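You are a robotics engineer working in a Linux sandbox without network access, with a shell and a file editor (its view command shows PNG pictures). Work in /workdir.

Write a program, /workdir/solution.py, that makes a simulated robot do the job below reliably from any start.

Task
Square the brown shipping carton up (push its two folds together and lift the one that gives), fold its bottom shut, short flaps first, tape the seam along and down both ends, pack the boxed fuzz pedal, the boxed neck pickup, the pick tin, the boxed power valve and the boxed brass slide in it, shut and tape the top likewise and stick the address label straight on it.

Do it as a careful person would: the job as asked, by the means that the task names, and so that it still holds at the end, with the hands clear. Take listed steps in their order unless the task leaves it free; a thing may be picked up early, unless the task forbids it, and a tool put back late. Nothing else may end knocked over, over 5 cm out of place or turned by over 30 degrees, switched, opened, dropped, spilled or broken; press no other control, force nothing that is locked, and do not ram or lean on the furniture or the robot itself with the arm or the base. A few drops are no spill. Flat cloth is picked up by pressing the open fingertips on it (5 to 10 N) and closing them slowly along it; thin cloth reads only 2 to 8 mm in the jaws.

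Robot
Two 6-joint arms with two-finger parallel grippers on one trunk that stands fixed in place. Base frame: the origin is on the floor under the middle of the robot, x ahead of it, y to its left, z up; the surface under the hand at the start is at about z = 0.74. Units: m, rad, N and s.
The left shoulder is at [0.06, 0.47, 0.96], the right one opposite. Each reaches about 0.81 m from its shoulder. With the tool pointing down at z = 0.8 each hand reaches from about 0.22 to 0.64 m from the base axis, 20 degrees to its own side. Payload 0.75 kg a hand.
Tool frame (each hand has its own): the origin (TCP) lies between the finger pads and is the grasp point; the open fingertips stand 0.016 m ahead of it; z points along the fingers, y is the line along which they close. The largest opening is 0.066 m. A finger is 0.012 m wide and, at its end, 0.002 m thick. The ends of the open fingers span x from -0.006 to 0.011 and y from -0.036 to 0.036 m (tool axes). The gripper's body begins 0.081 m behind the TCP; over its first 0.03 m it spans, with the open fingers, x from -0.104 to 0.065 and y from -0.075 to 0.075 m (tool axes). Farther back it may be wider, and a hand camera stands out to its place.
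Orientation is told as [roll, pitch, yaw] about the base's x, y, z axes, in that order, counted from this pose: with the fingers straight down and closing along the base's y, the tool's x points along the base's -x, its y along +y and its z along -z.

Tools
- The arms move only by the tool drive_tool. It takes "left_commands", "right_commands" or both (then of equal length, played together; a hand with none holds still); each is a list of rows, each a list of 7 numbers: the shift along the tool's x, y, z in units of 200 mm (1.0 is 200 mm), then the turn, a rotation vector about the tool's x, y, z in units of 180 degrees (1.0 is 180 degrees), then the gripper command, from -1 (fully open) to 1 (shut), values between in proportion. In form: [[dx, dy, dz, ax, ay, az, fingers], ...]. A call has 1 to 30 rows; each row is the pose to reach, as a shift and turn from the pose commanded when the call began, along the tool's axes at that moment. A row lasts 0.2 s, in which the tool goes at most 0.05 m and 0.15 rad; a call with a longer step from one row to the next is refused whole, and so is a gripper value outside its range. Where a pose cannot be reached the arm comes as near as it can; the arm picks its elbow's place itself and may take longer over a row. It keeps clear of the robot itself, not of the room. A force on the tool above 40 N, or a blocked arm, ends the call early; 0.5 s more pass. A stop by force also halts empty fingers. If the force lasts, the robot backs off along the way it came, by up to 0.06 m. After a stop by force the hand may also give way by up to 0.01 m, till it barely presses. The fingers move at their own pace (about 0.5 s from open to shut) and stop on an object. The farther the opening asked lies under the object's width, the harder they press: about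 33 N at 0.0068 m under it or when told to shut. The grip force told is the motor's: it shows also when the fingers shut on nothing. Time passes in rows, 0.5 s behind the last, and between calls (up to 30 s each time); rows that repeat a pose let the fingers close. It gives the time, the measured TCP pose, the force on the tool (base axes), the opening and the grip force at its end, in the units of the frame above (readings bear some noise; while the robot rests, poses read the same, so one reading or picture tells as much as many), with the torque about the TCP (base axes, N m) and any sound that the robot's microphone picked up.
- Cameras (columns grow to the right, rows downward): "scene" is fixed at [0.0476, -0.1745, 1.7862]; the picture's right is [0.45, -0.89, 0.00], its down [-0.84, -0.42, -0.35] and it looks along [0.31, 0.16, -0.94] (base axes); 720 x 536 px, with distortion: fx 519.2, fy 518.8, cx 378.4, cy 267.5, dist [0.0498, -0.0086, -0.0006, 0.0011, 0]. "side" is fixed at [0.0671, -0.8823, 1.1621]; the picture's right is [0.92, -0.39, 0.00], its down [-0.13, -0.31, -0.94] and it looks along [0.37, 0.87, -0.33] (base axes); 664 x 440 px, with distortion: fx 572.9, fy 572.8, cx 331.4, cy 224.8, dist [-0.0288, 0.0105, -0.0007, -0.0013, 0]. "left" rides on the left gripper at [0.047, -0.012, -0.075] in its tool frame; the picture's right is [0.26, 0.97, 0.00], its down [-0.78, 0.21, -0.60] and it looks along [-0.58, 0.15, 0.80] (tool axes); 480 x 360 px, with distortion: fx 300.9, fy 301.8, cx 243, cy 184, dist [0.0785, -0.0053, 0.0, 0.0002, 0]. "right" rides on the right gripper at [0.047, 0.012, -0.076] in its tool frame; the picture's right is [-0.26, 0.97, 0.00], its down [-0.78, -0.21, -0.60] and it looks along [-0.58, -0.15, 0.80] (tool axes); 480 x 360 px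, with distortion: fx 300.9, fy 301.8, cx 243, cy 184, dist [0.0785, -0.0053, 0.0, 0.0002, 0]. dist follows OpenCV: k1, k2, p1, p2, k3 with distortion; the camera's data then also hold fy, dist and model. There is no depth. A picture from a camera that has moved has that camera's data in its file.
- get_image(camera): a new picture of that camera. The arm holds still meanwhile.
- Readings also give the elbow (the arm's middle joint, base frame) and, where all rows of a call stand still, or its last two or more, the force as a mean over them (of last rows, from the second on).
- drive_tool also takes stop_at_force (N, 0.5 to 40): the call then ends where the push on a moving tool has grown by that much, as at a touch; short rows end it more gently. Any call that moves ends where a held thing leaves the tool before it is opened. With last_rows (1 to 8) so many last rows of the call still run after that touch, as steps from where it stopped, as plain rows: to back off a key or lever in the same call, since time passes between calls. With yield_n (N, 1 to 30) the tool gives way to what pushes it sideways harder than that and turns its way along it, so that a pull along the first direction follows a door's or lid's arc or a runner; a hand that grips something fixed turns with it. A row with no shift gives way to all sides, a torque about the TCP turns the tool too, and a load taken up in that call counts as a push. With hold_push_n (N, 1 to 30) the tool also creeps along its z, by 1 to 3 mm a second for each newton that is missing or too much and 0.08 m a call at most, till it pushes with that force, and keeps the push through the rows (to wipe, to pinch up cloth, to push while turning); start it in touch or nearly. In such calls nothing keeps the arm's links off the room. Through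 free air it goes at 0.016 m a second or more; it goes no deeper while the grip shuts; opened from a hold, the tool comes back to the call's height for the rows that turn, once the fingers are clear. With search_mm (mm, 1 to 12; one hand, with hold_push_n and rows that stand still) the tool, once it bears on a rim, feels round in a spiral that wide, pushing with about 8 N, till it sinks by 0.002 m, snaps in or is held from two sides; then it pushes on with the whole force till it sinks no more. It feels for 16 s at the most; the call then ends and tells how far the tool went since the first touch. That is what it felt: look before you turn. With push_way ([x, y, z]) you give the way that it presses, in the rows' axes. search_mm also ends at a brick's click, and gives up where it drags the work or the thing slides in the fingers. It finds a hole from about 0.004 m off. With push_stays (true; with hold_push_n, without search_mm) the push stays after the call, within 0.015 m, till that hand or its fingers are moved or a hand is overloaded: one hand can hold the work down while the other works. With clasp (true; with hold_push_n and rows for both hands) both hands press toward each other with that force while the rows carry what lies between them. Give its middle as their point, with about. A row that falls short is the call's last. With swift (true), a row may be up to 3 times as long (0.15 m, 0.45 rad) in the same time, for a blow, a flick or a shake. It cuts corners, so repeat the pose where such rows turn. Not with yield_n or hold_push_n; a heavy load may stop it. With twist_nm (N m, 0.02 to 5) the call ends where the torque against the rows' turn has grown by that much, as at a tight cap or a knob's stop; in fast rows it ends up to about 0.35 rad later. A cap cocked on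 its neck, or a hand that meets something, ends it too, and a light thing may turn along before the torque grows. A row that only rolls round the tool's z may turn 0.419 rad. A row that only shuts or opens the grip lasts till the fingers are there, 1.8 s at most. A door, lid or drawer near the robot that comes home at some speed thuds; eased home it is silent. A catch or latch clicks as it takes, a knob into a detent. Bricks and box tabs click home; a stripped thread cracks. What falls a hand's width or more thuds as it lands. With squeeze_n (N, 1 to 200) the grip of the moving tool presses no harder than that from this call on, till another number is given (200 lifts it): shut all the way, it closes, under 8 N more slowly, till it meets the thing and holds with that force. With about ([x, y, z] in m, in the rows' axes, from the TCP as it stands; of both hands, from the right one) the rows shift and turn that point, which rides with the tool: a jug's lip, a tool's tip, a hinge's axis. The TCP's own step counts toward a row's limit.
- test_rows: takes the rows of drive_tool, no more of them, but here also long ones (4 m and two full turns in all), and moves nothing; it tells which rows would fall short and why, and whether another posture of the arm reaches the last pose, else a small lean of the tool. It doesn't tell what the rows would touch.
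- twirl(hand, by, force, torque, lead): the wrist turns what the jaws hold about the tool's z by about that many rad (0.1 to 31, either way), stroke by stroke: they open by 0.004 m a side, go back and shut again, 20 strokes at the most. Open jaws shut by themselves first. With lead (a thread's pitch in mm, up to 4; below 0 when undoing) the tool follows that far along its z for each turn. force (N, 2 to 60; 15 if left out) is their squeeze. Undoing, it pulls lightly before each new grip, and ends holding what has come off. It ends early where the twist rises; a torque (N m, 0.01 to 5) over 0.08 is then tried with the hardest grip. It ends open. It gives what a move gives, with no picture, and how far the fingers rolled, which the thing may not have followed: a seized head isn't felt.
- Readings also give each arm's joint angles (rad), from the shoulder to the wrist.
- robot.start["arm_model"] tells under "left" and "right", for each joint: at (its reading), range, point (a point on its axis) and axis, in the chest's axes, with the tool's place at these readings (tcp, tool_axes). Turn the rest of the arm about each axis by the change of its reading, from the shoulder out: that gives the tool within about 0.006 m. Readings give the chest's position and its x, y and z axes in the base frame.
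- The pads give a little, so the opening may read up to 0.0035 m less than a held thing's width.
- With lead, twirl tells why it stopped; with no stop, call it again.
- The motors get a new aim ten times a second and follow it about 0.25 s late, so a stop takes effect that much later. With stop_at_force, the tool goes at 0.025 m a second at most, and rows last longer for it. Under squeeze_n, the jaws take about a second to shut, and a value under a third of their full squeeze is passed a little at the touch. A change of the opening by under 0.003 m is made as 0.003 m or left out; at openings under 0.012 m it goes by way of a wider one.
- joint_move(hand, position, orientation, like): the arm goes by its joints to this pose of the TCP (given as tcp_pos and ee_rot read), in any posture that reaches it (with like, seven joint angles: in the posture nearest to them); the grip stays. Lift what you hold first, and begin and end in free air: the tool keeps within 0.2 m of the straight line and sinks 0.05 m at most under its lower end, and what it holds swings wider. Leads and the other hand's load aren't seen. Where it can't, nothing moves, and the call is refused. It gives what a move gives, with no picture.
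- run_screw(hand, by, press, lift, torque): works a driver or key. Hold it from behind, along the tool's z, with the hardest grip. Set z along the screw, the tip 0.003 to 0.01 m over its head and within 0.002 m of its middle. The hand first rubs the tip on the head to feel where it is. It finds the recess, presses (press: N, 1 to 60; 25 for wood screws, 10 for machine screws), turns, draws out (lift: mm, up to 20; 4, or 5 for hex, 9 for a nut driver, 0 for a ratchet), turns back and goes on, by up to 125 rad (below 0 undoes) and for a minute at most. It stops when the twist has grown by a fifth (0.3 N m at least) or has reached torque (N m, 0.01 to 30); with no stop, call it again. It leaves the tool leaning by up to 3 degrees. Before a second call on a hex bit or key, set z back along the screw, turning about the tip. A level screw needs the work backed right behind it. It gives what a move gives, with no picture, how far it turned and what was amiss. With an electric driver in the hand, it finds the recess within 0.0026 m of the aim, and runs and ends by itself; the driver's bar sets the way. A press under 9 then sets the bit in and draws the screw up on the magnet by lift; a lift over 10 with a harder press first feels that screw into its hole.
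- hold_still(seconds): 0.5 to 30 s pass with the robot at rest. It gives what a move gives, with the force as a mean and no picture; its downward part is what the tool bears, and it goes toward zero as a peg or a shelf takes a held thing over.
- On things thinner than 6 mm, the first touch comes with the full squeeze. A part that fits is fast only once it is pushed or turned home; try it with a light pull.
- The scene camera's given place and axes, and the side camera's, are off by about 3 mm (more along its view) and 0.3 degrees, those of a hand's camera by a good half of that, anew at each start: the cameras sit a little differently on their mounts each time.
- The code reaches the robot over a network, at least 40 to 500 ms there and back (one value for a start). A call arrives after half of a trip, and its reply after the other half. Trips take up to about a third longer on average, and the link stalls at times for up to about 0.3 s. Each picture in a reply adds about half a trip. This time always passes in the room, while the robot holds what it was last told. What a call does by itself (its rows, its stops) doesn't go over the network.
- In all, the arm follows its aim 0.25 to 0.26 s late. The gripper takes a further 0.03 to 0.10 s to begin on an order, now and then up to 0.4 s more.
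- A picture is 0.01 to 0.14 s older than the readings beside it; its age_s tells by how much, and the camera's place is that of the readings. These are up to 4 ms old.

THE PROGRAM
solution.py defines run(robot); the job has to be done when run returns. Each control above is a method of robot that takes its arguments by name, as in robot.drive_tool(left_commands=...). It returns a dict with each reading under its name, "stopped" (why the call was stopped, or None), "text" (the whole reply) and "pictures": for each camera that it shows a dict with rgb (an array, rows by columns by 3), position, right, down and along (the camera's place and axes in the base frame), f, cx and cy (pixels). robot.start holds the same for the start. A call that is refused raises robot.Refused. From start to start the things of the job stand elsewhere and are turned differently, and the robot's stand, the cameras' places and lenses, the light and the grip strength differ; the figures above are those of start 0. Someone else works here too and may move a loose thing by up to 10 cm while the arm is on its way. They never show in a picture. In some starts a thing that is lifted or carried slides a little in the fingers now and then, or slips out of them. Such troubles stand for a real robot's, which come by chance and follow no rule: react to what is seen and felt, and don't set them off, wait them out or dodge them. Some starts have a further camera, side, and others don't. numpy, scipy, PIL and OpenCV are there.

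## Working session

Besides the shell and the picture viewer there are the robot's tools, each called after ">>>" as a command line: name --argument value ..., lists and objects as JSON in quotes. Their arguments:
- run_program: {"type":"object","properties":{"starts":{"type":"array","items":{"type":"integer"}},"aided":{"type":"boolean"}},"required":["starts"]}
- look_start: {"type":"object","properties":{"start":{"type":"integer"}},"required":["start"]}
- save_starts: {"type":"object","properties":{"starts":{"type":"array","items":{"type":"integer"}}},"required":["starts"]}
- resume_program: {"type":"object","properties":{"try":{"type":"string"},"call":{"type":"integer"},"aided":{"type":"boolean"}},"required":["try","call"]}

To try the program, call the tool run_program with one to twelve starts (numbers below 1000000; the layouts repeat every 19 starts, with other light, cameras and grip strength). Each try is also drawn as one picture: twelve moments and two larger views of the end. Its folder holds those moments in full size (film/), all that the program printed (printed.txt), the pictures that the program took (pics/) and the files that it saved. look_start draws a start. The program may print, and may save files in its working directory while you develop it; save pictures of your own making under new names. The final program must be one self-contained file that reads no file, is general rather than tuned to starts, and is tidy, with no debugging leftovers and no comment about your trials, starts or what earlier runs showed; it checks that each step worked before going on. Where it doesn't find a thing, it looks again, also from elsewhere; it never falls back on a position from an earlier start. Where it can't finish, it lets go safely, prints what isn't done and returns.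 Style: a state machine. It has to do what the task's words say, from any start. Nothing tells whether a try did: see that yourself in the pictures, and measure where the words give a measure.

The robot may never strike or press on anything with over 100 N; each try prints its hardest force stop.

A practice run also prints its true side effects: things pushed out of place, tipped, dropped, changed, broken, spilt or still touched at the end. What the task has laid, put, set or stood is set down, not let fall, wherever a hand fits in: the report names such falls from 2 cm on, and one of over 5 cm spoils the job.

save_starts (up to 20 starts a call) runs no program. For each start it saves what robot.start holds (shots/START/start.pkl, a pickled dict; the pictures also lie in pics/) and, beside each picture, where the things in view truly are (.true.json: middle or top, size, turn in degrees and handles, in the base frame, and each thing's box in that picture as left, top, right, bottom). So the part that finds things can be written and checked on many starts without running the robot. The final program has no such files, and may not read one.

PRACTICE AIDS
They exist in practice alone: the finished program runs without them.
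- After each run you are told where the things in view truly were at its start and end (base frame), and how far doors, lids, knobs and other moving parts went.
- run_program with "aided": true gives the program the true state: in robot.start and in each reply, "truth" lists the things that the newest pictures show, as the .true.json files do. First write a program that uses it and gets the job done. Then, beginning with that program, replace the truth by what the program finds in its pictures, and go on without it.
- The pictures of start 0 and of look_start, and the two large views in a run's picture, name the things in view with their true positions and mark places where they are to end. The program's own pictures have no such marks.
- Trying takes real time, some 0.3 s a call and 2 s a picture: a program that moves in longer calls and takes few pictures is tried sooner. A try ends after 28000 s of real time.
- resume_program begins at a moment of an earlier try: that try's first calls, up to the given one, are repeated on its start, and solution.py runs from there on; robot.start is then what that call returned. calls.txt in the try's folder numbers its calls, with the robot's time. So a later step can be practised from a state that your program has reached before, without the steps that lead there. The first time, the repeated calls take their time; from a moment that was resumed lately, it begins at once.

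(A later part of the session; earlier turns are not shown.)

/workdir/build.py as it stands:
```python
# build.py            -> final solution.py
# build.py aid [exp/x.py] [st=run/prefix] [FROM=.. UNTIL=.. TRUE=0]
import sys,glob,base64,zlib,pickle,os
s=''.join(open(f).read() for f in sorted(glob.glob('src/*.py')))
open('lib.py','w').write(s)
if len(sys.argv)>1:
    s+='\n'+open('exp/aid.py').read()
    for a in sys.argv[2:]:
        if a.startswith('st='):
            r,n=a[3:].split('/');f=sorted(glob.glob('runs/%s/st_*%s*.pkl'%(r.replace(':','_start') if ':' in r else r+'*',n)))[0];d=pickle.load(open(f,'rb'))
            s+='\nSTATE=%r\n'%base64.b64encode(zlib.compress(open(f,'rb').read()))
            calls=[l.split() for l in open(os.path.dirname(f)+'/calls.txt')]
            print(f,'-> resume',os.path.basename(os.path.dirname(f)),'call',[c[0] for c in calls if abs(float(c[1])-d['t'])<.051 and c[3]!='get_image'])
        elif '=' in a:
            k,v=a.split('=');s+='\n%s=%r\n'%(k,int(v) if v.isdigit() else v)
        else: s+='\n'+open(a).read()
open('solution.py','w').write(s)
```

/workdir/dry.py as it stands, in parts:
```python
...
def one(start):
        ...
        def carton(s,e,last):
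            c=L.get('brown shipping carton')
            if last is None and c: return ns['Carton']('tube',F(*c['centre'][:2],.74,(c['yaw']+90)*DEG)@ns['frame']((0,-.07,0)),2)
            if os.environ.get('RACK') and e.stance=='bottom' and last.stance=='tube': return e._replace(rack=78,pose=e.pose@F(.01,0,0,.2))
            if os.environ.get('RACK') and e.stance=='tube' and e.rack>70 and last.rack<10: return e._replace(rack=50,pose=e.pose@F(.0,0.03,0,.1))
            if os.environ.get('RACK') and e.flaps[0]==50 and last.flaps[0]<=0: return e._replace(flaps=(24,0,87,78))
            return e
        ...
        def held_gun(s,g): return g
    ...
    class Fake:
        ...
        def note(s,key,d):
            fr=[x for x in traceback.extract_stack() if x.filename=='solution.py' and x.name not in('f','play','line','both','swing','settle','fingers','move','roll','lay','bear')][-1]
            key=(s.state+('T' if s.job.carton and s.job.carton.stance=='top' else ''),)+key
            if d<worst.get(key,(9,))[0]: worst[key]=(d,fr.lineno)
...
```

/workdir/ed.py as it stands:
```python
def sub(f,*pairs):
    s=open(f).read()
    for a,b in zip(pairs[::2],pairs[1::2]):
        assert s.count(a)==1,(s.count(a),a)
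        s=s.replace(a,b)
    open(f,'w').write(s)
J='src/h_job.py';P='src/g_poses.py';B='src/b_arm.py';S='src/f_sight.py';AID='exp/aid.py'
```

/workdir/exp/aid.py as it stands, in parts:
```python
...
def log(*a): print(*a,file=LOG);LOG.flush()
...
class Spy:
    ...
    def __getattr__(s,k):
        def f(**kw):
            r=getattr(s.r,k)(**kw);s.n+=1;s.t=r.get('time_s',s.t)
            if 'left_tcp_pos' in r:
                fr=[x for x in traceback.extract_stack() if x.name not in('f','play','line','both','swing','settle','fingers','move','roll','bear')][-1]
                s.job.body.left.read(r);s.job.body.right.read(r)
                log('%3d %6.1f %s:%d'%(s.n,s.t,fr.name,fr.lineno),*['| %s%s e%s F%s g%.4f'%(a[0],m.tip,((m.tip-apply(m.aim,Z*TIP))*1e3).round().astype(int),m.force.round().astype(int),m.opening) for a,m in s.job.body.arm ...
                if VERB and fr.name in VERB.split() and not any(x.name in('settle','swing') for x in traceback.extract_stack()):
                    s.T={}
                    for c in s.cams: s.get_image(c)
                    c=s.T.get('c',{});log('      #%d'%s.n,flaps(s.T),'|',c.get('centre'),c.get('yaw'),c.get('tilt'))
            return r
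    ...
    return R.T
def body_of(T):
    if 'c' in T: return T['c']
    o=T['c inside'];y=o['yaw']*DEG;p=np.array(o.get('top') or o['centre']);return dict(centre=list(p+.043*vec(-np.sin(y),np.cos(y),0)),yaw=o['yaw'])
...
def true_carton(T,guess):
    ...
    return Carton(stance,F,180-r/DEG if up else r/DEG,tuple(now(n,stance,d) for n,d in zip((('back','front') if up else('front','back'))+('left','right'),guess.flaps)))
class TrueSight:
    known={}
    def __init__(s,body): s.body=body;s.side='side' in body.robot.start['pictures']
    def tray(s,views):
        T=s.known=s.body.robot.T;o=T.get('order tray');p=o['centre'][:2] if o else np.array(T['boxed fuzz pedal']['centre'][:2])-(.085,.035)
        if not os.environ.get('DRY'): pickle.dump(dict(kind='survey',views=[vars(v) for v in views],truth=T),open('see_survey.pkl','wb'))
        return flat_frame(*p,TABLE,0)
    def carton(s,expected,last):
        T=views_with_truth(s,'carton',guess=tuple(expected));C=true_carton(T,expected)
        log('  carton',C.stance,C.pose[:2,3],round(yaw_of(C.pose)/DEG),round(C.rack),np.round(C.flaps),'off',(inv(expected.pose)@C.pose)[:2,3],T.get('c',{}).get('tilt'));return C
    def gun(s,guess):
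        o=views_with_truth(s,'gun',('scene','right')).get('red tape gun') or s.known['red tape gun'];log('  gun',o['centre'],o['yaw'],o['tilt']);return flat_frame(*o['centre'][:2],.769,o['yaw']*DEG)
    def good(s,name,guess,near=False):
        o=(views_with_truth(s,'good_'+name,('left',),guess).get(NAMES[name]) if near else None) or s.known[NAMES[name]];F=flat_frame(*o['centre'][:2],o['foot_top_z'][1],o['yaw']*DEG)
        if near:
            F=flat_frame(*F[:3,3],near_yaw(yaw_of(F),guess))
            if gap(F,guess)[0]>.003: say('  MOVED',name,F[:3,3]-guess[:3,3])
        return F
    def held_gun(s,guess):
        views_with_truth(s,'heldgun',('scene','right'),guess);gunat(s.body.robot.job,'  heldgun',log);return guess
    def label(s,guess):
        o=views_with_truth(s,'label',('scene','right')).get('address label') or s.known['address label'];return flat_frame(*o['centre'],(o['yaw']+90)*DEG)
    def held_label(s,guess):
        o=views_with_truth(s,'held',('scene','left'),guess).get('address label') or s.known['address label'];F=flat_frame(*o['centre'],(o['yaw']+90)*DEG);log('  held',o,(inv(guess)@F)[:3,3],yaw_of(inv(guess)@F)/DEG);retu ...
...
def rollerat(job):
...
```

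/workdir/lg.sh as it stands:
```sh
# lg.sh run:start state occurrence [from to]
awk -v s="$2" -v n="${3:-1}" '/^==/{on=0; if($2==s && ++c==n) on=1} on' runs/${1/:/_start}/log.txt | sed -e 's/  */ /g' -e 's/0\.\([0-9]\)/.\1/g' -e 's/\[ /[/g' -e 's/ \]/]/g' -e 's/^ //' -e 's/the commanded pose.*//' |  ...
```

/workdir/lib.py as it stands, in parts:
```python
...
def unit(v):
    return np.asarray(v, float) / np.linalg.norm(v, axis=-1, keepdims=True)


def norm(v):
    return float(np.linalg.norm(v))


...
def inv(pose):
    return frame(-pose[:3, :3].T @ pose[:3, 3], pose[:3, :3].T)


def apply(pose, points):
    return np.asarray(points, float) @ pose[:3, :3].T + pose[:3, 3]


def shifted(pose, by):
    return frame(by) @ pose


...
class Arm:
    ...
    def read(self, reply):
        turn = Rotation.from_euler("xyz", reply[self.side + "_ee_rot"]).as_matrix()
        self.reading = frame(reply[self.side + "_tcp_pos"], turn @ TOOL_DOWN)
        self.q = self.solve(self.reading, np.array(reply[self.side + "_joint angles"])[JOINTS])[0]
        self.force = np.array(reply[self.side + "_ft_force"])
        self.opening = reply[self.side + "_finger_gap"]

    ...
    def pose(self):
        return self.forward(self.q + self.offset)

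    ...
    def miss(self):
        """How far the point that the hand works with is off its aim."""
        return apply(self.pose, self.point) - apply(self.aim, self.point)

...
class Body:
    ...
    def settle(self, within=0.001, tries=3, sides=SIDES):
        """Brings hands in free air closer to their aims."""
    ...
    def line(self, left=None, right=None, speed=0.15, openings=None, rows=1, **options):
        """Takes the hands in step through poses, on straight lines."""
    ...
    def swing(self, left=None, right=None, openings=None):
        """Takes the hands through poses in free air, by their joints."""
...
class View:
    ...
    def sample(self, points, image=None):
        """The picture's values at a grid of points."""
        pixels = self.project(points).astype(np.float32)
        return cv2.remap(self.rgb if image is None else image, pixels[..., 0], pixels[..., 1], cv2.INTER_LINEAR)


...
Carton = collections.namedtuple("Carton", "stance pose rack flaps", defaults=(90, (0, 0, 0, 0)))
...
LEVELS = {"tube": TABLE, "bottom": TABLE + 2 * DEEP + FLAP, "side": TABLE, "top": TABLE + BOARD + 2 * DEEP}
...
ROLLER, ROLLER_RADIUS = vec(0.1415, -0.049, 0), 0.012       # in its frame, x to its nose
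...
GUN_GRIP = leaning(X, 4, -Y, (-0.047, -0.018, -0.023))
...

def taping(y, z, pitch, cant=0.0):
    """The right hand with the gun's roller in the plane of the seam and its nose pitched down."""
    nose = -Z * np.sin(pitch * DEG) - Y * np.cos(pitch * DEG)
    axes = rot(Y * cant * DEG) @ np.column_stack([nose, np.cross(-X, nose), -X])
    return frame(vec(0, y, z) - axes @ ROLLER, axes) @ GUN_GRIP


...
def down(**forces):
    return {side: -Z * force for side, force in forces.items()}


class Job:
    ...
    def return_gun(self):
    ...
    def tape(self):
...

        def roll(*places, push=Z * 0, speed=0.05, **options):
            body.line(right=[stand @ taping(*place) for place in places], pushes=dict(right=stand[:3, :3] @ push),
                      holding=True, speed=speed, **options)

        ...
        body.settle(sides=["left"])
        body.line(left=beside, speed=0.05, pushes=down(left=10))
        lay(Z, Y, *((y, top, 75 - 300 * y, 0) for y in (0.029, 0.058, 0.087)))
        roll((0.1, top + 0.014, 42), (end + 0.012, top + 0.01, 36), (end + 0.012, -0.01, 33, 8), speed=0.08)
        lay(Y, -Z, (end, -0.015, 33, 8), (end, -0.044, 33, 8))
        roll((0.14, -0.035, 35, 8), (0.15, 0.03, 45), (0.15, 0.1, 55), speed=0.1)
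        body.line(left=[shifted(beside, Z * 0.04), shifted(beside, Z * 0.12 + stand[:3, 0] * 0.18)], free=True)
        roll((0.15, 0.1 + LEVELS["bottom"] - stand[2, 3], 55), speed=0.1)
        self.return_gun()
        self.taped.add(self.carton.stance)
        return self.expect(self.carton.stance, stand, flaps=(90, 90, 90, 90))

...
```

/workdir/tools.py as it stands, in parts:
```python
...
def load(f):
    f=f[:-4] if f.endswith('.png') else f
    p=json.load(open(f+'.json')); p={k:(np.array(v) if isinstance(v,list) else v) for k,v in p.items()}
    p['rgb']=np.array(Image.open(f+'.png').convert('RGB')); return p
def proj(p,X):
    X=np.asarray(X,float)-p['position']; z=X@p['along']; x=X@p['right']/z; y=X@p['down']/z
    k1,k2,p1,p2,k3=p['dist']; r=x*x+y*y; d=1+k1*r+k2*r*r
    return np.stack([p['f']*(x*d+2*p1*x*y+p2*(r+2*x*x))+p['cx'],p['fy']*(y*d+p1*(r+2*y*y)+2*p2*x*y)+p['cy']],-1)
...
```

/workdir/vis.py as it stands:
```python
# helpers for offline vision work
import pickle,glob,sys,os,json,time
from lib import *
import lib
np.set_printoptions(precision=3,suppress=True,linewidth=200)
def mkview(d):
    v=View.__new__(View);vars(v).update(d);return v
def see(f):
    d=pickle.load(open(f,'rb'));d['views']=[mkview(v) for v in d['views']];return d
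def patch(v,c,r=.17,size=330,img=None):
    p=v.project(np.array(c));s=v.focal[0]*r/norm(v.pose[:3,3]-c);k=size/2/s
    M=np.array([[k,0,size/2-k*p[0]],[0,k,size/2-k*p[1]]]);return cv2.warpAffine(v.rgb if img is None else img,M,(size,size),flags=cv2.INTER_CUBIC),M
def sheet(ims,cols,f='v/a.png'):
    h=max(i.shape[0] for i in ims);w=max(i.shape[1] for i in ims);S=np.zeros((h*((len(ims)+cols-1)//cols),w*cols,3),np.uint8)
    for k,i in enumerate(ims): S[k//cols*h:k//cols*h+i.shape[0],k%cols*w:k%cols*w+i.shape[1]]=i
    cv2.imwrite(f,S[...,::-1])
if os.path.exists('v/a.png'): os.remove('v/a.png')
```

View /workdir/v/a.png

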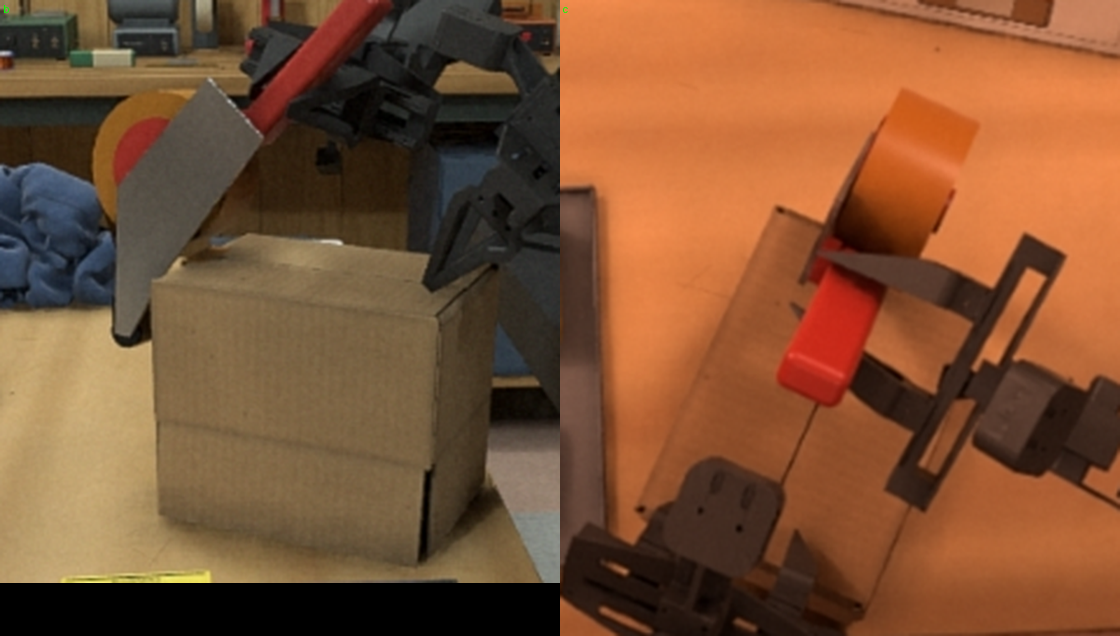

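```bash
cd /workdir && ls runs/078_start1/see_* | tr '\n' ' '; grep -n "^==" runs/078_start1/log.txt | tr '\n' ' '; ls runs/078_start2/pics | tail -4; ls runs/078_start5/pics | tail -4
```

```text
runs/078_start1/see_00284_gun.pkl runs/078_start1/see_00401_carton.pkl runs/078_start1/see_00535_carton.pkl runs/078_start1/see_00954_carton.pkl runs/078_start1/see_01274_carton.pkl runs/078_start1/see_01796_carton.pkl runs/078_start1/see_02213_carton.pkl runs/078_start1/see_02412_carton.pkl runs/078_start1/see_02578_gun.pkl runs/078_start1/see_02746_heldgun.pkl runs/078_start1/see_03425_carton.pkl runs/078_start1/see_03627_carton.pkl runs/078_start1/see_03931_carton.pkl runs/078_start1/see_04252_carton.pkl runs/078_start1/see_04449_carton.pkl runs/078_start1/see_04476_good_pickup.pkl runs/078_start1/see_04665_carton.pkl runs/078_start1/see_04704_good_slide.pkl runs/078_start1/see_04958_carton.pkl runs/078_start1/see_04986_good_pedal.pkl runs/078_start1/see_05203_carton.pkl runs/078_start1/see_05242_good_valve.pkl runs/078_start1/see_05442_carton.pkl runs/078_start1/see_05467_good_tin.pkl runs/078_start1/see_05677_carton.pkl runs/078_start1/see_06191_carton.pkl runs/078_start1/see_06364_carton.pkl runs/078_start1/see_survey.pkl 1:== survey 0.0 13:== inspect 28.4 16:== centre 40.1 22:== inspect 50.4 25:== square 53.5 51:== inspect 92.0 54:== stand_up 95.4 67:== inspect 118.5 71:== fold_short 127.4 98:== inspect 173.3 101:== fold_long 179.6 126:== inspect 215.8 129:== turn_to_tape 221.3 138:== inspect 235.3 141:== tape 241.2 189:== inspect 334.0 193:== turn_back 342.5 202:== inspect 358.4 205:== lay_down 362.7 219:== inspect 388.1 222:== set_upright 393.1 236:== inspect 419.4 239:== spread 425.2 247:== inspect 439.6 250:== pack 444.9 262:== inspect 464.2 265:== pack 466.5 279:==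 inspect 490.5 282:== pack 495.8 297:== inspect 518.0 300:== pack 520.3 312:== inspect 542.1 315:== pack 544.2 329:== inspect 565.4 332:== fold_short 567.7 357:== inspect 612.7 360:== true_up 619.1 369:== inspect 632.1 372:== fold_short 636.4 328_scene.json
328_scene.png
329_side.json
329_side.png
220_scene.json
220_scene.png
221_side.json
221_side.png
```

```bash
cd /workdir && python3 - <<'E'
from vis import *
ims=[]
for f in ('03425','03627','03931'):
    d=see('runs/078_start1/see_%s_carton.pkl'%f);c=np.array(d['truth']['c']['centre']) if 'c' in d['truth'] else np.array((.38,0,.86))
    for v in d['views']: ims.append(patch(v,c+(0,0,.03),.16,330)[0])
sheet(ims,3)
E
bash lg.sh 078:1 tape 1 | grep "lay\|held" | cut -c1-90;  bash lg.sh 078:5 tape 1 | grep "lay\|held" | cut -c1-90
```

```text
heldgun 88 exp 90 | centre [4. 4. 2.] handle [-90. -14. 2.] droop -.5 twist 1.7 gap .0210
182 lay:1067 | r[.521 -.043 1.052] e[1 1 -4] F[10 1 -6] g.0211 
183 lay:1067 | r[.515 -.041 1.053] e[2 0 -4] F[12 1 -6] g.0219 
184 lay:1067 | r[.507 -.035 1.06] e[1 2 -5] F[11 2 -7] g.0230 rip 
185 lay:1067 | r[.501 -.035 1.081] e[2 -1 -6] F[6 -2 -8] g.0230 rip 
187 lay:1067 | r[.481 -.024 1.125] e[0 1 9] F[2 1 9] g.0208 rip 
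188 lay:1067 | r[.444 -.007 1.125] e[-2 1 0] F[4 3 3] g.0208 rip 
189 lay:1067 | r[.409 .011 1.125] e[-2 1 0] F[4 4 2] g.0208 rip 
190 lay:1067 | r[.374 .027 1.124] e[-2 1 0] F[4 4 3] g.0208 rip 
197 lay:1067 | r[.322 .051 1.119] e[-3 0 0] F[2 2 4] g.0208 rip 
198 lay:1067 | r[.272 .077 1.109] e[-3 1 -1] F[0 -4 4] g.0210 rip 
199 lay:1067 | r[.223 .1 1.092] e[-3 0 -2] F[1 -4 3] g.0210 rip 
201 lay:1067 | r[.176 .145 .981] e[6 -2 -11] F[-4 2 0] g.0222 snap, rip 
heldgun 91 exp 90 | centre [-10. 8. -8.] handle [-104. -9. -5.] droop 1.9 twist 1.5 gap .0
185 lay:1067 | r[.525 -.036 1.05] e[3 1 -6] F[11 1 -7] g.0221 rip 
186 lay:1067 | r[.52 -.035 1.079] e[2 -1 -8] F[4 -2 -9] g.0224 
187 lay:1067 | r[.516 -.034 1.081] e[4 -2 -5] F[13 0 -6] g.0227 
188 lay:1067 | r[.506 -.029 1.098] e[0 1 2] F[8 0 -2] g.0234 
189 lay:1067 | r[.503 -.029 1.1] e[4 -3 23] F[8 -3 8] g.0235 
190 lay:1067 | r[.497 -.027 1.101] e[3 -3 15] F[10 -2 0] g.0242 
TROUBLE tape does not take [('tape', 1076), ('lay', 1065)]
```

View /workdir/v/a.png

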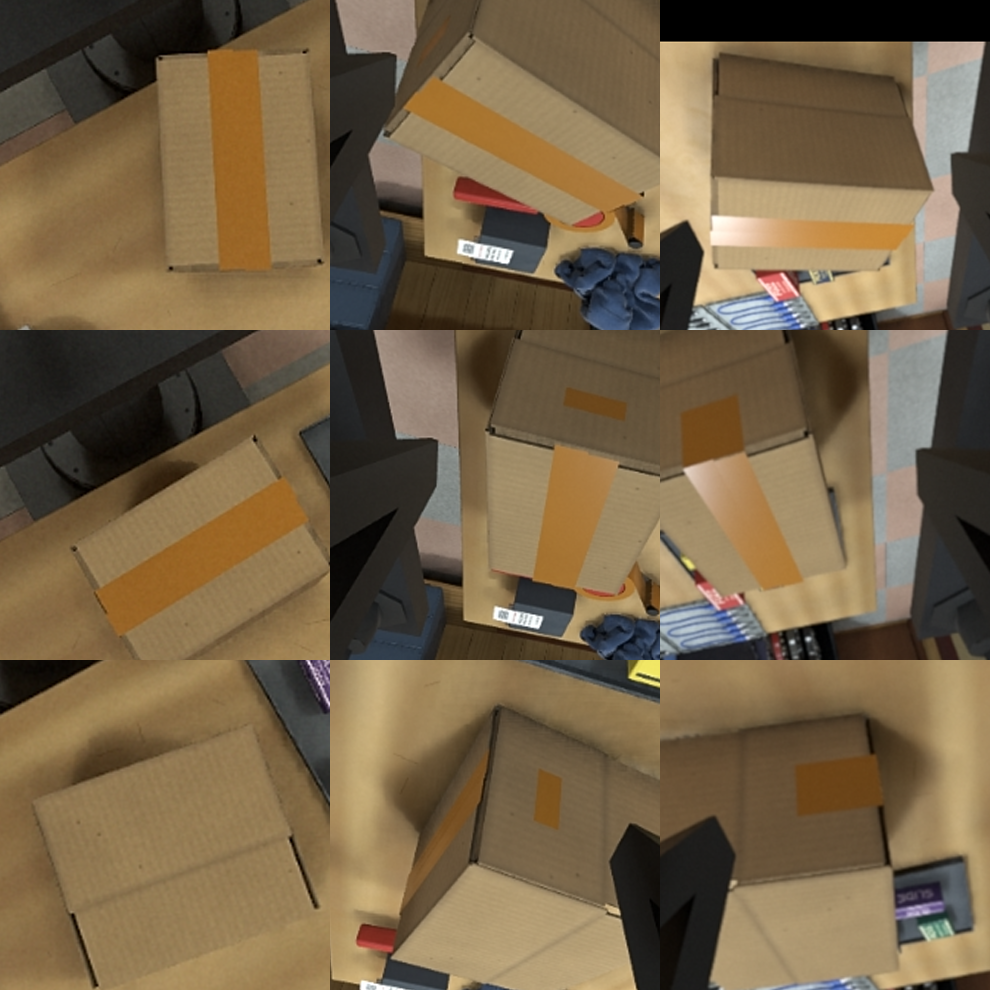

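```bash
cd /workdir && cat >> vis.py <<'E'
_a=open('exp/aid.py').read();exec(_a[_a.index('def body_of'):_a.index('class TrueSight')])
def truec(d): return true_carton(d['truth'],Carton(*d['guess']))
E
python3 - <<'E'
from vis import *
d=see('runs/078_start1/see_03627_carton.pkl');C=truec(d);print(C)
ims=[]
for v,s in ((d['views'][1],1),(d['views'][2],-1)):
    zs,xs=np.meshgrid(np.arange(.01,-.11,-.0004),np.arange(-.08,.08,.0004),indexing='ij')
    im=v.sample(apply(C.pose,np.stack([xs,0*xs+s*.104,zs],-1)))
    for z in range(0,100,10): cv2.line(im,(0,25+int(z*2.5)),(14,25+int(z*2.5)),(255,255,255),1)
    ims.append(im)
sheet(ims,2)
E
bash lg.sh 078:1 tape 1 | grep "rip\|snap" | cut -c1-90; grep -h "rip\|snap" runs/060*/printed.txt | cut -c1-120 | head -30
```

```text
Carton(stance='bottom', pose=array([[ 0.999, -0.052,  0.   ,  0.383],
       [ 0.052,  0.999,  0.   , -0.001],
       [ 0.   ,  0.   ,  1.   ,  0.912],
       [ 0.   ,  0.   ,  0.   ,  1.   ]]), rack=89.0, flaps=(90.3, 90.3, 90.0, 90.0))
184 lay:1067 | r[.507 -.035 1.06] e[1 2 -5] F[11 2 -7] g.0230 rip 
185 lay:1067 | r[.501 -.035 1.081] e[2 -1 -6] F[6 -2 -8] g.0230 rip 
187 lay:1067 | r[.481 -.024 1.125] e[0 1 9] F[2 1 9] g.0208 rip 
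188 lay:1067 | r[.444 -.007 1.125] e[-2 1 0] F[4 3 3] g.0208 rip 
189 lay:1067 | r[.409 .011 1.125] e[-2 1 0] F[4 4 2] g.0208 rip 
190 lay:1067 | r[.374 .027 1.124] e[-2 1 0] F[4 4 3] g.0208 rip 
197 lay:1067 | r[.322 .051 1.119] e[-3 0 0] F[2 2 4] g.0208 rip 
198 lay:1067 | r[.272 .077 1.109] e[-3 1 -1] F[0 -4 4] g.0210 rip 
199 lay:1067 | r[.223 .1 1.092] e[-3 0 -2] F[1 -4 3] g.0210 rip 
200 tape:1086 | r[.162 .15 1.016] e[2 -1 -10] F[0 -6 -4] g.0208 rip 
201 lay:1067 | r[.176 .145 .981] e[6 -2 -11] F[-4 2 0] g.0222 snap, rip 
202 tape:1088 | r[.183 .122 1.173] e[-2 2 -12] F[0 1 -7] g.0221 snap 
  ! 204.6 heard : rip
  ! 220.9 heard : snap
```

View /workdir/v/a.png

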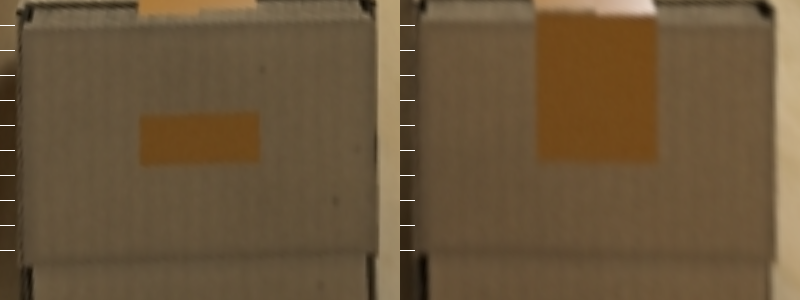

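```bash
cd /workdir && python3 - <<'E'
from vis import *
from tools import load,proj
ims=[]
for f in ('runs/078_start2/pics/328_scene','runs/078_start2/pics/329_side'):
    p=load(f);c=np.array((.38,-.03,.92));uv=proj(p,c);s=p['f']*.17/norm(p['position']-c);k=250/s
    ims.append(cv2.warpAffine(p['rgb'],np.array([[k,0,250-k*uv[0]],[0,k,250-k*uv[1]]]),(500,500),flags=cv2.INTER_CUBIC))
sheet(ims,2)
E
sed -n 1,60p runs/060*/printed.txt | cut -c1-140 | head -50
```

```text
free roller [-0.     0.125 -0.016] F [ 0.203  0.528 -1.7  ] M 0.41 0.0221
  ! 204.6 heard : rip
F0 roller [-0.001  0.115 -0.019] F [ 5.084  4.562 -7.   ] M 0.33 0.0221
z-0.020 roller [ 0.     0.114 -0.02 ] F [ 1.562  2.885 -0.9  ] M 0.47 0.0221
z-0.026 roller [ 0.     0.114 -0.026] F [ 0.465  2.397 -1.4  ] M 0.43 0.0221
z-0.032 roller [ 0.     0.114 -0.032] F [ 0.77   3.189 -0.9  ] M 0.39 0.0221
z-0.038 roller [ 0.     0.114 -0.038] F [ 1.918  1.839 -1.5  ] M 0.41 0.0221
z-0.044 roller [-0.     0.114 -0.045] F [ 0.243  1.422 -1.5  ] M 0.33 0.0221
z-0.050 roller [ 0.     0.114 -0.049] F [ 0.486  1.858 -0.8  ] M 0.39 0.0221
z-0.060 roller [-0.     0.114 -0.06 ] F [ 1.217  2.184 -2.4  ] M 0.42 0.0221
tilt40 roller [-0.001  0.106 -0.063] F [ 6.27   7.061 -6.1  ] M 0.67 0.0226
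tilt55 roller [ 0.001  0.113 -0.059] F [ 4.93   7.121 -5.4  ] M 0.48 0.0226
tilt65 roller [ 0.001  0.121 -0.056] F [ 4.635  8.522 -2.3  ] M 0.44 0.0226
tilt75 roller [ 0.004  0.13  -0.051] F [2.736 8.114 0.7  ] M 0.54 0.0227
off roller [ 0.006  0.148 -0.062] F [1.327 4.641 5.8  ] M 0.13 0.0227
off roller [ 0.008  0.158 -0.074] F [2.108 6.083 5.9  ] M 0.12 0.0222
off roller [ 0.011  0.169 -0.09 ] F [0.086 7.92  8.7  ] M -0.03 0.0219
  ! 220.9 heard : snap
off roller [ 0.006  0.174 -0.099] F [-3.597  3.653  3.   ] M -0.07 0.0219
```

View /workdir/v/a.png

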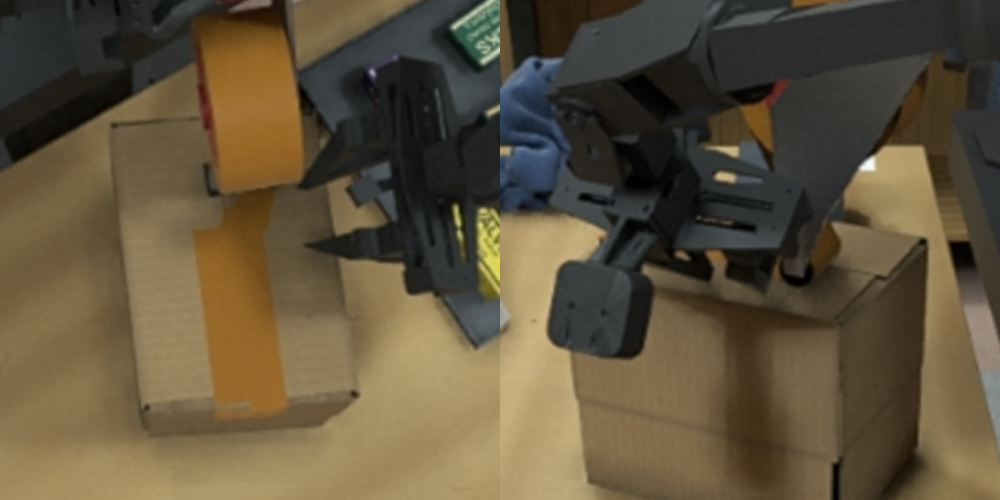

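```bash
cd /workdir
python3 - <<'E'
from ed import *
s=open(J).read()
i=s.index("        def roll(*places, push=Z * 0");j=s.index("        self.return_gun()\n        self.taped")
s=s[:i]+'''        def roll(*places, push=Z * 0, speed=0.05, aside=0.0, **options):
            body.line(right=[stand @ shifted(taping(roller, *place), X * aside) for place in places], holding=True,
                      pushes=dict(right=stand[:3, :3] @ push), speed=speed, **options)

        def press(place, normal, push, aside=0.0):
            """Rolls to a place on a face, and learns where the roller is from how the hand is held off."""
            for _ in range(5):
                roll(place, push=push, aside=aside, rows=2)
                proud = np.clip(arm.miss @ stand[:3, :3] @ normal, -0.008, 0.008)
                off = (arm.aim @ inv(GUN_GRIP))[:3, :3].T @ stand[:3, :3] @ normal
                roller[:2] -= proud * off[:2]
                if abs(proud) < 0.002:
                    break

        def lay(normal, way, force, places):
            for place in places:
                press(place, normal, way * 1.5 - normal * force)

        roller, arm = ROLLER.copy(), self.right
        ready = stand @ taping(roller, -0.085, 0.05 + LEVELS["bottom"] - stand[2, 3], 86)
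        body.line(right=shifted(ready, -stand[:3, 0] * 0.1), speed=0.12, holding=True)
        self.sight.held_gun(arm.pose @ inv(GUN_GRIP))
        roll((-0.085, top + 0.02, 86), speed=0.12, aside=-0.045)
        press((-0.085, top, 86), Z, -Z * 3, -0.045)
        roll((-0.085, top + 0.015, 86), (-0.135, top + 0.015, 86), speed=0.12, aside=-0.045)
        roll((-0.135, -0.055, 86), speed=0.12)
        lay(-Y, Z, 5, [(-end, z, 74 - 200 * z) for z in np.arange(-0.055, 0.006, 0.01)])
        roll((-end - 0.008, top, 74), (-end - 0.004, top + 0.012, 74), (-0.096, top + 0.012, 74), speed=0.08)
        lay(Z, Y, 6, [(y, top, 74) for y in np.arange(-0.096, 0.005, 0.01)])
        body.line(left=shifted(astride, Z * 0.03 + along * 0.02), speed=0.06)
        body.swing(left=[shifted(astride, Z * 0.07 + along * 0.06 + stand[:3, 0] * 0.1),
                         shifted(beside, Z * 0.04 + stand[:3, 0] * 0.03)])
        body.line(left=shifted(beside, Z * 0.015), free=True)
        body.settle(sides=["left"])
        body.line(left=beside, speed=0.05, pushes=down(left=10))
        lay(Z, Y, 6, [(y, top, 74 - 330 * y) for y in np.arange(0.014, 0.1, 0.01)])
        roll((0.1, top + 0.01, 40), (end + 0.015, top + 0.01, 36), (end + 0.015, 0.002, 33, 8), speed=0.08)
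        lay(Y, -Z, 5, [(end, z, 33, 8) for z in np.arange(0.002, -0.056, -0.01)])
        roll((0.14, -0.045, 35, 8), (0.15, 0.03, 45), (0.15, 0.1, 55), speed=0.1)
        body.line(left=[shifted(beside, Z * 0.04), shifted(beside, Z * 0.12 + stand[:3, 0] * 0.18)], free=True)
        roll((0.15, 0.1 + LEVELS["bottom"] - stand[2, 3], 55), speed=0.1)
'''+s[j:]
open(J,'w').write(s)
sub(P,"def taping(y, z, pitch, cant=0.0):","def taping(roller, y, z, pitch, cant=0.0):","axes @ ROLLER, axes) @ GUN_GRIP","axes @ roller, axes) @ GUN_GRIP")
sub(AID,"'move','roll','bear')][-1]\n                s.job","'move','roll','bear','press')][-1]\n                s.job",
"                if VERB and fr.name in VERB.split()","""                if VERB=='roller':
                    f=[x for x,_ in traceback.walk_stack(None) if x.f_code.co_name=='roll']
                    if f and 'right_commands' in kw: L=f[0].f_locals;log('   R',(np.array(L['places'][-1][:2])*1e3).round(),'est',((L['roller']-ROLLER)[:2]*1e3).round(),'miss',(s.job.right.miss@s.job.carton.pose[:3,:3]*1e3).round()[1:],rollerat(s.job),'g%.1f'%(s.job.right.opening*1e3),r.get('heard',''))
                elif VERB and fr.name in VERB.split()""")
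sub('dry.py',"'roll','lay','bear')","'roll','lay','bear','press')")
E
python3 build.py aid st=078:13/3166_tape VERB=roller UNTIL=lay_down && python3 dry.py 13
```

```text
runs/078_start13/st_03166_tape.pkl -> resume 078_start13 call ['190']
start 13 [0.43  0.222] dry ok: 135 s, 73 calls
    tape hands 5@1081
1081 lay(Z, Y, 6, [(y, top, 74) for y in np.arange(-0.096, 0.005, 0.01)])
```

>>> resume_program --try "078_start13" --call 190 --aided true

```text
start 13: the program ran to its end; ended at 509 s after 172 calls; force stops 0; side effects: none; picture: runs/081_start13/film.png
truly, at the start (base frame, m): brown shipping carton middle [0.441, -0.011, 0.742], turned -88.0 degrees; boxed fuzz pedal middle [0.515, 0.257, 0.768], turned -88.0 degrees; brown shipping carton inside top [0.396, -0.012, 0.813], turned -88.0 degrees; boxed neck pickup middle [0.432, 0.262, 0.759], turned -93.0 degrees; pick tin middle [0.35, 0.272, 0.754], turned -85.0 degrees; boxed power valve middle [0.495, 0.159, 0.762], turned 1.0 degrees; boxed brass slide middle [0.365, 0.17, 0.759], turned -4.0 degrees; address label middle [0.362, -0.5, 0.815], turned -90.0 degrees; brown shipping carton back bottom flap middle [0.358, -0.153, 0.751], turned to 0.0 degrees (shut 90.0, open 0.0); order tray middle [0.43, 0.222, 0.746], turned -90.0 degrees; brown shipping carton back wall middle [0.445, -0.151, 0.751], turned to 178.0 degrees (shut 90.0, open 0.0); brown shipping carton front bottom flap middle [0.354, -0.013, 0.742], turned to 0.0 degrees (shut 90.0, open 0.0); brown shipping carton left bottom flap middle [0.357, 0.017, 0.748], turned to 0.0 degrees (shut 90.0, open 0.0); brown shipping carton left wall middle [0.44, 0.019, 0.748], turned to 2.0 degrees (shut 90.0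, open 0.0); brown shipping carton back top flap middle [0.531, -0.148, 0.751], turned to 0.0 degrees (shut 90.0, open 0.0); brown shipping carton front top flap middle [0.527, -0.009, 0.742], turned to 0.0 degrees (shut 90.0, open 0.0)
truly, at the end (base frame, m): brown shipping carton middle [0.31, -0.037, 0.861], turned -87.0 degrees; boxed fuzz pedal middle [0.517, 0.254, 0.768], turned -87.0 degrees; brown shipping carton inside top [0.381, -0.033, 0.906], turned -87.0 degrees; boxed neck pickup middle [0.434, 0.257, 0.759], turned -92.0 degrees; pick tin middle [0.352, 0.266, 0.754], turned -84.0 degrees; boxed power valve middle [0.499, 0.156, 0.762], turned 2.0 degrees; boxed brass slide middle [0.369, 0.164, 0.759], turned -3.0 degrees; address label middle [0.362, -0.5, 0.815], turned -90.0 degrees; brown shipping carton right bottom flap middle [0.385, -0.1, 0.908], turned to 89.9 degrees (shut 90.0, open 0.0); brown shipping carton left bottom flap middle [0.378, 0.032, 0.908], turned to 89.9 degrees (shut 90.0, open 0.0); brown shipping carton left wall middle [0.376, 0.068, 0.861], turned to 89.5 degrees (shut 90.0, open 0.0); brown shipping carton right wall middle [0.387, -0.135, 0.861], turned to 89.5 degrees (shut 90.0, open 0.0); brown shipping carton front bottom flap middle [0.345, -0.035, 0.912], turned to 90.2 degrees (shut 90.0, open 0.0); brown shipping carton back bottom flap middle [0.417, -0.032, 0.912], turned to 90.3 degrees (shut 90.0, open 0.0); brown shipping carton right top flap middle [0.386, -0.135, 0.779], turned to -0.0 degrees (shut 90.0, open 0.0); brown shipping carton left top flap middle [0.376, 0.067, 0.779], turned to 1.3 degrees (shut 90.0, open 0.0)
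truly, parts that move: brown shipping carton back bottom flap turns from 90 (shut) to 0 (open) degrees: 0 at the start, 0 to 90.3 on the way, 90.3 at the end; brown shipping carton back wall turns from 90 (shut) to 0 (open) degrees: 178 at the start, 90.4 to 178 on the way, 90.5 at the end; brown shipping carton front bottom flap turns from 90 (shut) to 0 (open) degrees: 0 at the start, 0 to 90.3 on the way, 90.2 at the end; brown shipping carton left bottom flap turns from 90 (shut) to 0 (open) degrees: 0 at the start, 0 to 90 on the way, 89.9 at the end; brown shipping carton left wall turns from 90 (shut) to 0 (open) degrees: 2 at the start, 2 to 89.6 on the way, 89.5 at the end; brown shipping carton back top flap turns from 90 (shut) to 0 (open) degrees: 0 at the start, -0.6 to 0.6 on the way, 0.5 at the end; brown shipping carton front top flap turns from 90 (shut) to 0 (open) degrees: 0 at the start, 0 to 0 on the way, 0 at the end; brown shipping carton right bottom flap turns from 90 (shut) to 0 (open) degrees: 86.6 at the start, 86.6 to 90 on the way, 89.9 at the end
```

```bash
cd /workdir && cat > rl.sh <<'E'
grep "^   R\|TROUBLE\|heldgun" runs/${1/:/_start}/log.txt | sed -e 's/  */ /g' -e 's/\. / /g' -e 's/\.\]/]/g' -e 's/\[ /[/g' -e 's/ R //' -e 's/ roller//' -e 's/ est//' -e 's/ miss//'
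E
bash rl.sh 081:13
```

```text
 heldgun tilt 89 exp 89 | centre [5 1 -1] handle [-88 -17 1] droop 1.0 twist 11.1 gap 0.0217
[-85 34] [0 0] [0 -6] [-44 -86 23] p85 g21.7 
[-85 14] [0 0] [-1 5] [-41 -84 14] p86 g21.7 
[-85 14] [5 -0] [1 0] [-43 -82 15] p86 g21.7 
[-135 28] [5 -0] [-0 -5] [-46 -135 24] p86 g21.7 
[-135 -55] [5 -0] [2 -6] [-1 -133 -61] p86 g21.7 
[-115 -55] [5 -0] [6 -5] [3 -117 -61] p85 g21.7 
[-115 -55] [5 5] [4 -4] [2 -117 -61] p84 g22.0 
[-115 -55] [6 9] [4 -4] [1 -117 -61] p83 g22.3 
[-115 -55] [6 13] [4 -4] [0 -115 -61] p82 g22.6 
[-115 -55] [7 17] [3 -4] [1 -116 -61] p81 g22.9 
[-115 -45] [7 20] [4 -6] [2 -116 -54] p78 g23.2 
[-115 -45] [7 24] [1 -6] [2 -115 -53] p78 g23.2 
[-115 -35] [7 24] [1 -7] [3 -117 -45] p75 g23.5 
[-115 -25] [7 25] [0 -7] [5 -115 -35] p74 g23.5 
[-115 -15] [7 25] [1 -7] [6 -114 -25] p71 g23.5 rip
[-115 -5] [8 27] [0 -6] [6 -116 -13] p68 g23.5 rip
[-115 5] [8 27] [0 -9] [9 -116 -4] p66 g23.5 
[-96 26] [8 27] [-1 -2] [14 -69 14] p74 g21.7 
[-96 14] [8 27] [2 9] [16 -68 14] p73 g21.7 rip
[-96 14] [16 25] [6 1] [12 -63 14] p74 g21.7 rip
[-86 14] [16 25] [3 -0] [9 -56 14] p74 g21.7 
[-76 14] [16 25] [2 0] [10 -49 14] p73 g21.7 rip
[-66 14] [16 25] [3 -0] [10 -37 14] p73 g21.7 
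[-56 14] [16 25] [2 0] [8 -30 14] p73 g21.7 rip
[-46 14] [16 25] [2 -0] [10 -19 14] p73 g21.7 
[-36 14] [16 25] [3 0] [9 -9 14] p73 g21.7 rip
[-26 14] [16 25] [1 -0] [9 0 14] p73 g21.7 rip
[-16 14] [16 25] [1 -0] [8 11 14] p73 g21.7 
[-6 14] [15 25] [3 -0] [8 21 14] p73 g21.7 rip
[4 14] [15 25] [2 -0] [6 32 14] p73 g21.7 
[14 14] [15 25] [4 2] [5 42 14] p69 g21.7 rip
[24 14] [17 25] [3 2] [2 51 14] p65 g21.7 rip
[34 14] [18 24] [1 1] [6 59 14] p61 g21.7 
[44 14] [19 24] [2 1] [6 68 14] p58 g21.7 rip
[54 14] [20 23] [2 -1] [5 74 14] p53 g22.0 
[64 14] [19 24] [2 -2] [6 81 13] p49 g22.3 
[74 14] [17 25] [3 -3] [7 88 14] p43 g22.9 rip
[74 14] [15 27] [4 -1] [7 88 14] p43 g22.9 
[84 14] [15 27] [2 -4] [6 92 14] p38 g23.5 
[84 14] [12 30] [4 -2] [6 92 14] p37 g23.5 
[94 14] [11 31] [6 -4] [-5 149 -34] p50 g24.1 
[94 14] [8 34] [17 -25] [-9 147 -44] p49 g22.3 
[94 14] [3 40] [16 -24] [-8 149 -53] p50 g22.3 
[94 14] [-3 45] [16 -24] [-10 148 -61] p50 g22.3 
[94 14] [-8 51] [16 -24] [-9 148 -69] p50 g22.3 
[130 2] [-14 57] [-3 -6] [-5 152 -75] p35 g22.3 
[115 2] [-14 57] [-25 -8] [-6 114 -79] p34 g22.3 
[115 2] [-20 53] [-17 -8] [-6 115 -80] p35 g22.3 
[115 2] [-27 48] [-9 -8] [-5 116 -80] p35 g22.3 
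[115 2] [-34 44] [-5 -6] [-6 115 -80] p36 g22.6 
[115 2] [-38 42] [-4 -7] [-7 116 -87] p39 g23.2 
[115 -8] [-41 39] [-4 -3] [-8 114 -94] p39 g23.5 
[115 -8] [-44 37] [-3 -5] [-8 115 -99] p41 g23.8 snap
[115 -8] [-47 36] [-1 -5] [-10 115 -99] p41 g23.8 
[115 -18] [-47 35] [-1 -3] [-7 114 -108] p41 g23.8 
[115 -28] [-48 35] [-0 -2] [-9 112 -116] p40 g23.8 
[115 -38] [-48 35] [-1 -1] [-7 112 -125] p40 g23.8 
[115 -48] [-49 34] [0 -2] [-7 112 -136] p40 g23.8 
[150 100] [-49 34] [-2 -9] [2 175 10] p63 g23.8 
[150 100] [-49 34] [-2 -8] [1 177 10] p64 g23.8 
```

```bash
cd /workdir && cat > tp.py <<'E'
# tp.py see_file... : unrolled tape picture (far wall, top, near wall) from the best views
from vis import *
ims=[]
for f in sys.argv[1:]:
    d=see(f);C=truec(d);parts=[];xs=np.arange(-.06,.06,.0008)
    for n,pts in ((-Y,[(-.104,z) for z in np.arange(-.08,.002,.0008)]),(Z,[(y,.002) for y in np.arange(-.104,.104,.0008)]),(Y,[(.104,z) for z in np.arange(.002,-.08,-.0008)])):
        P=apply(C.pose,np.array([[(x,y,z) for y,z in pts] for x in xs]));c=P.mean((0,1))
        v=max(d['views'],key=lambda v:unit(v.pose[:3,3]-c)@C.pose[:3,:3]@n)
        parts+=[v.sample(P),np.full((len(xs),2,3),255,np.uint8)]
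    ims.append(np.hstack(parts))
sheet(ims,2 if len(ims)>1 else 1)
E
ls runs/081_start13/see*carton*; python3 tp.py $(ls runs/081_start13/see*carton* | tail -1)
```

```text
runs/081_start13/see_04868_carton.pkl
runs/081_start13/see_05079_carton.pkl
```

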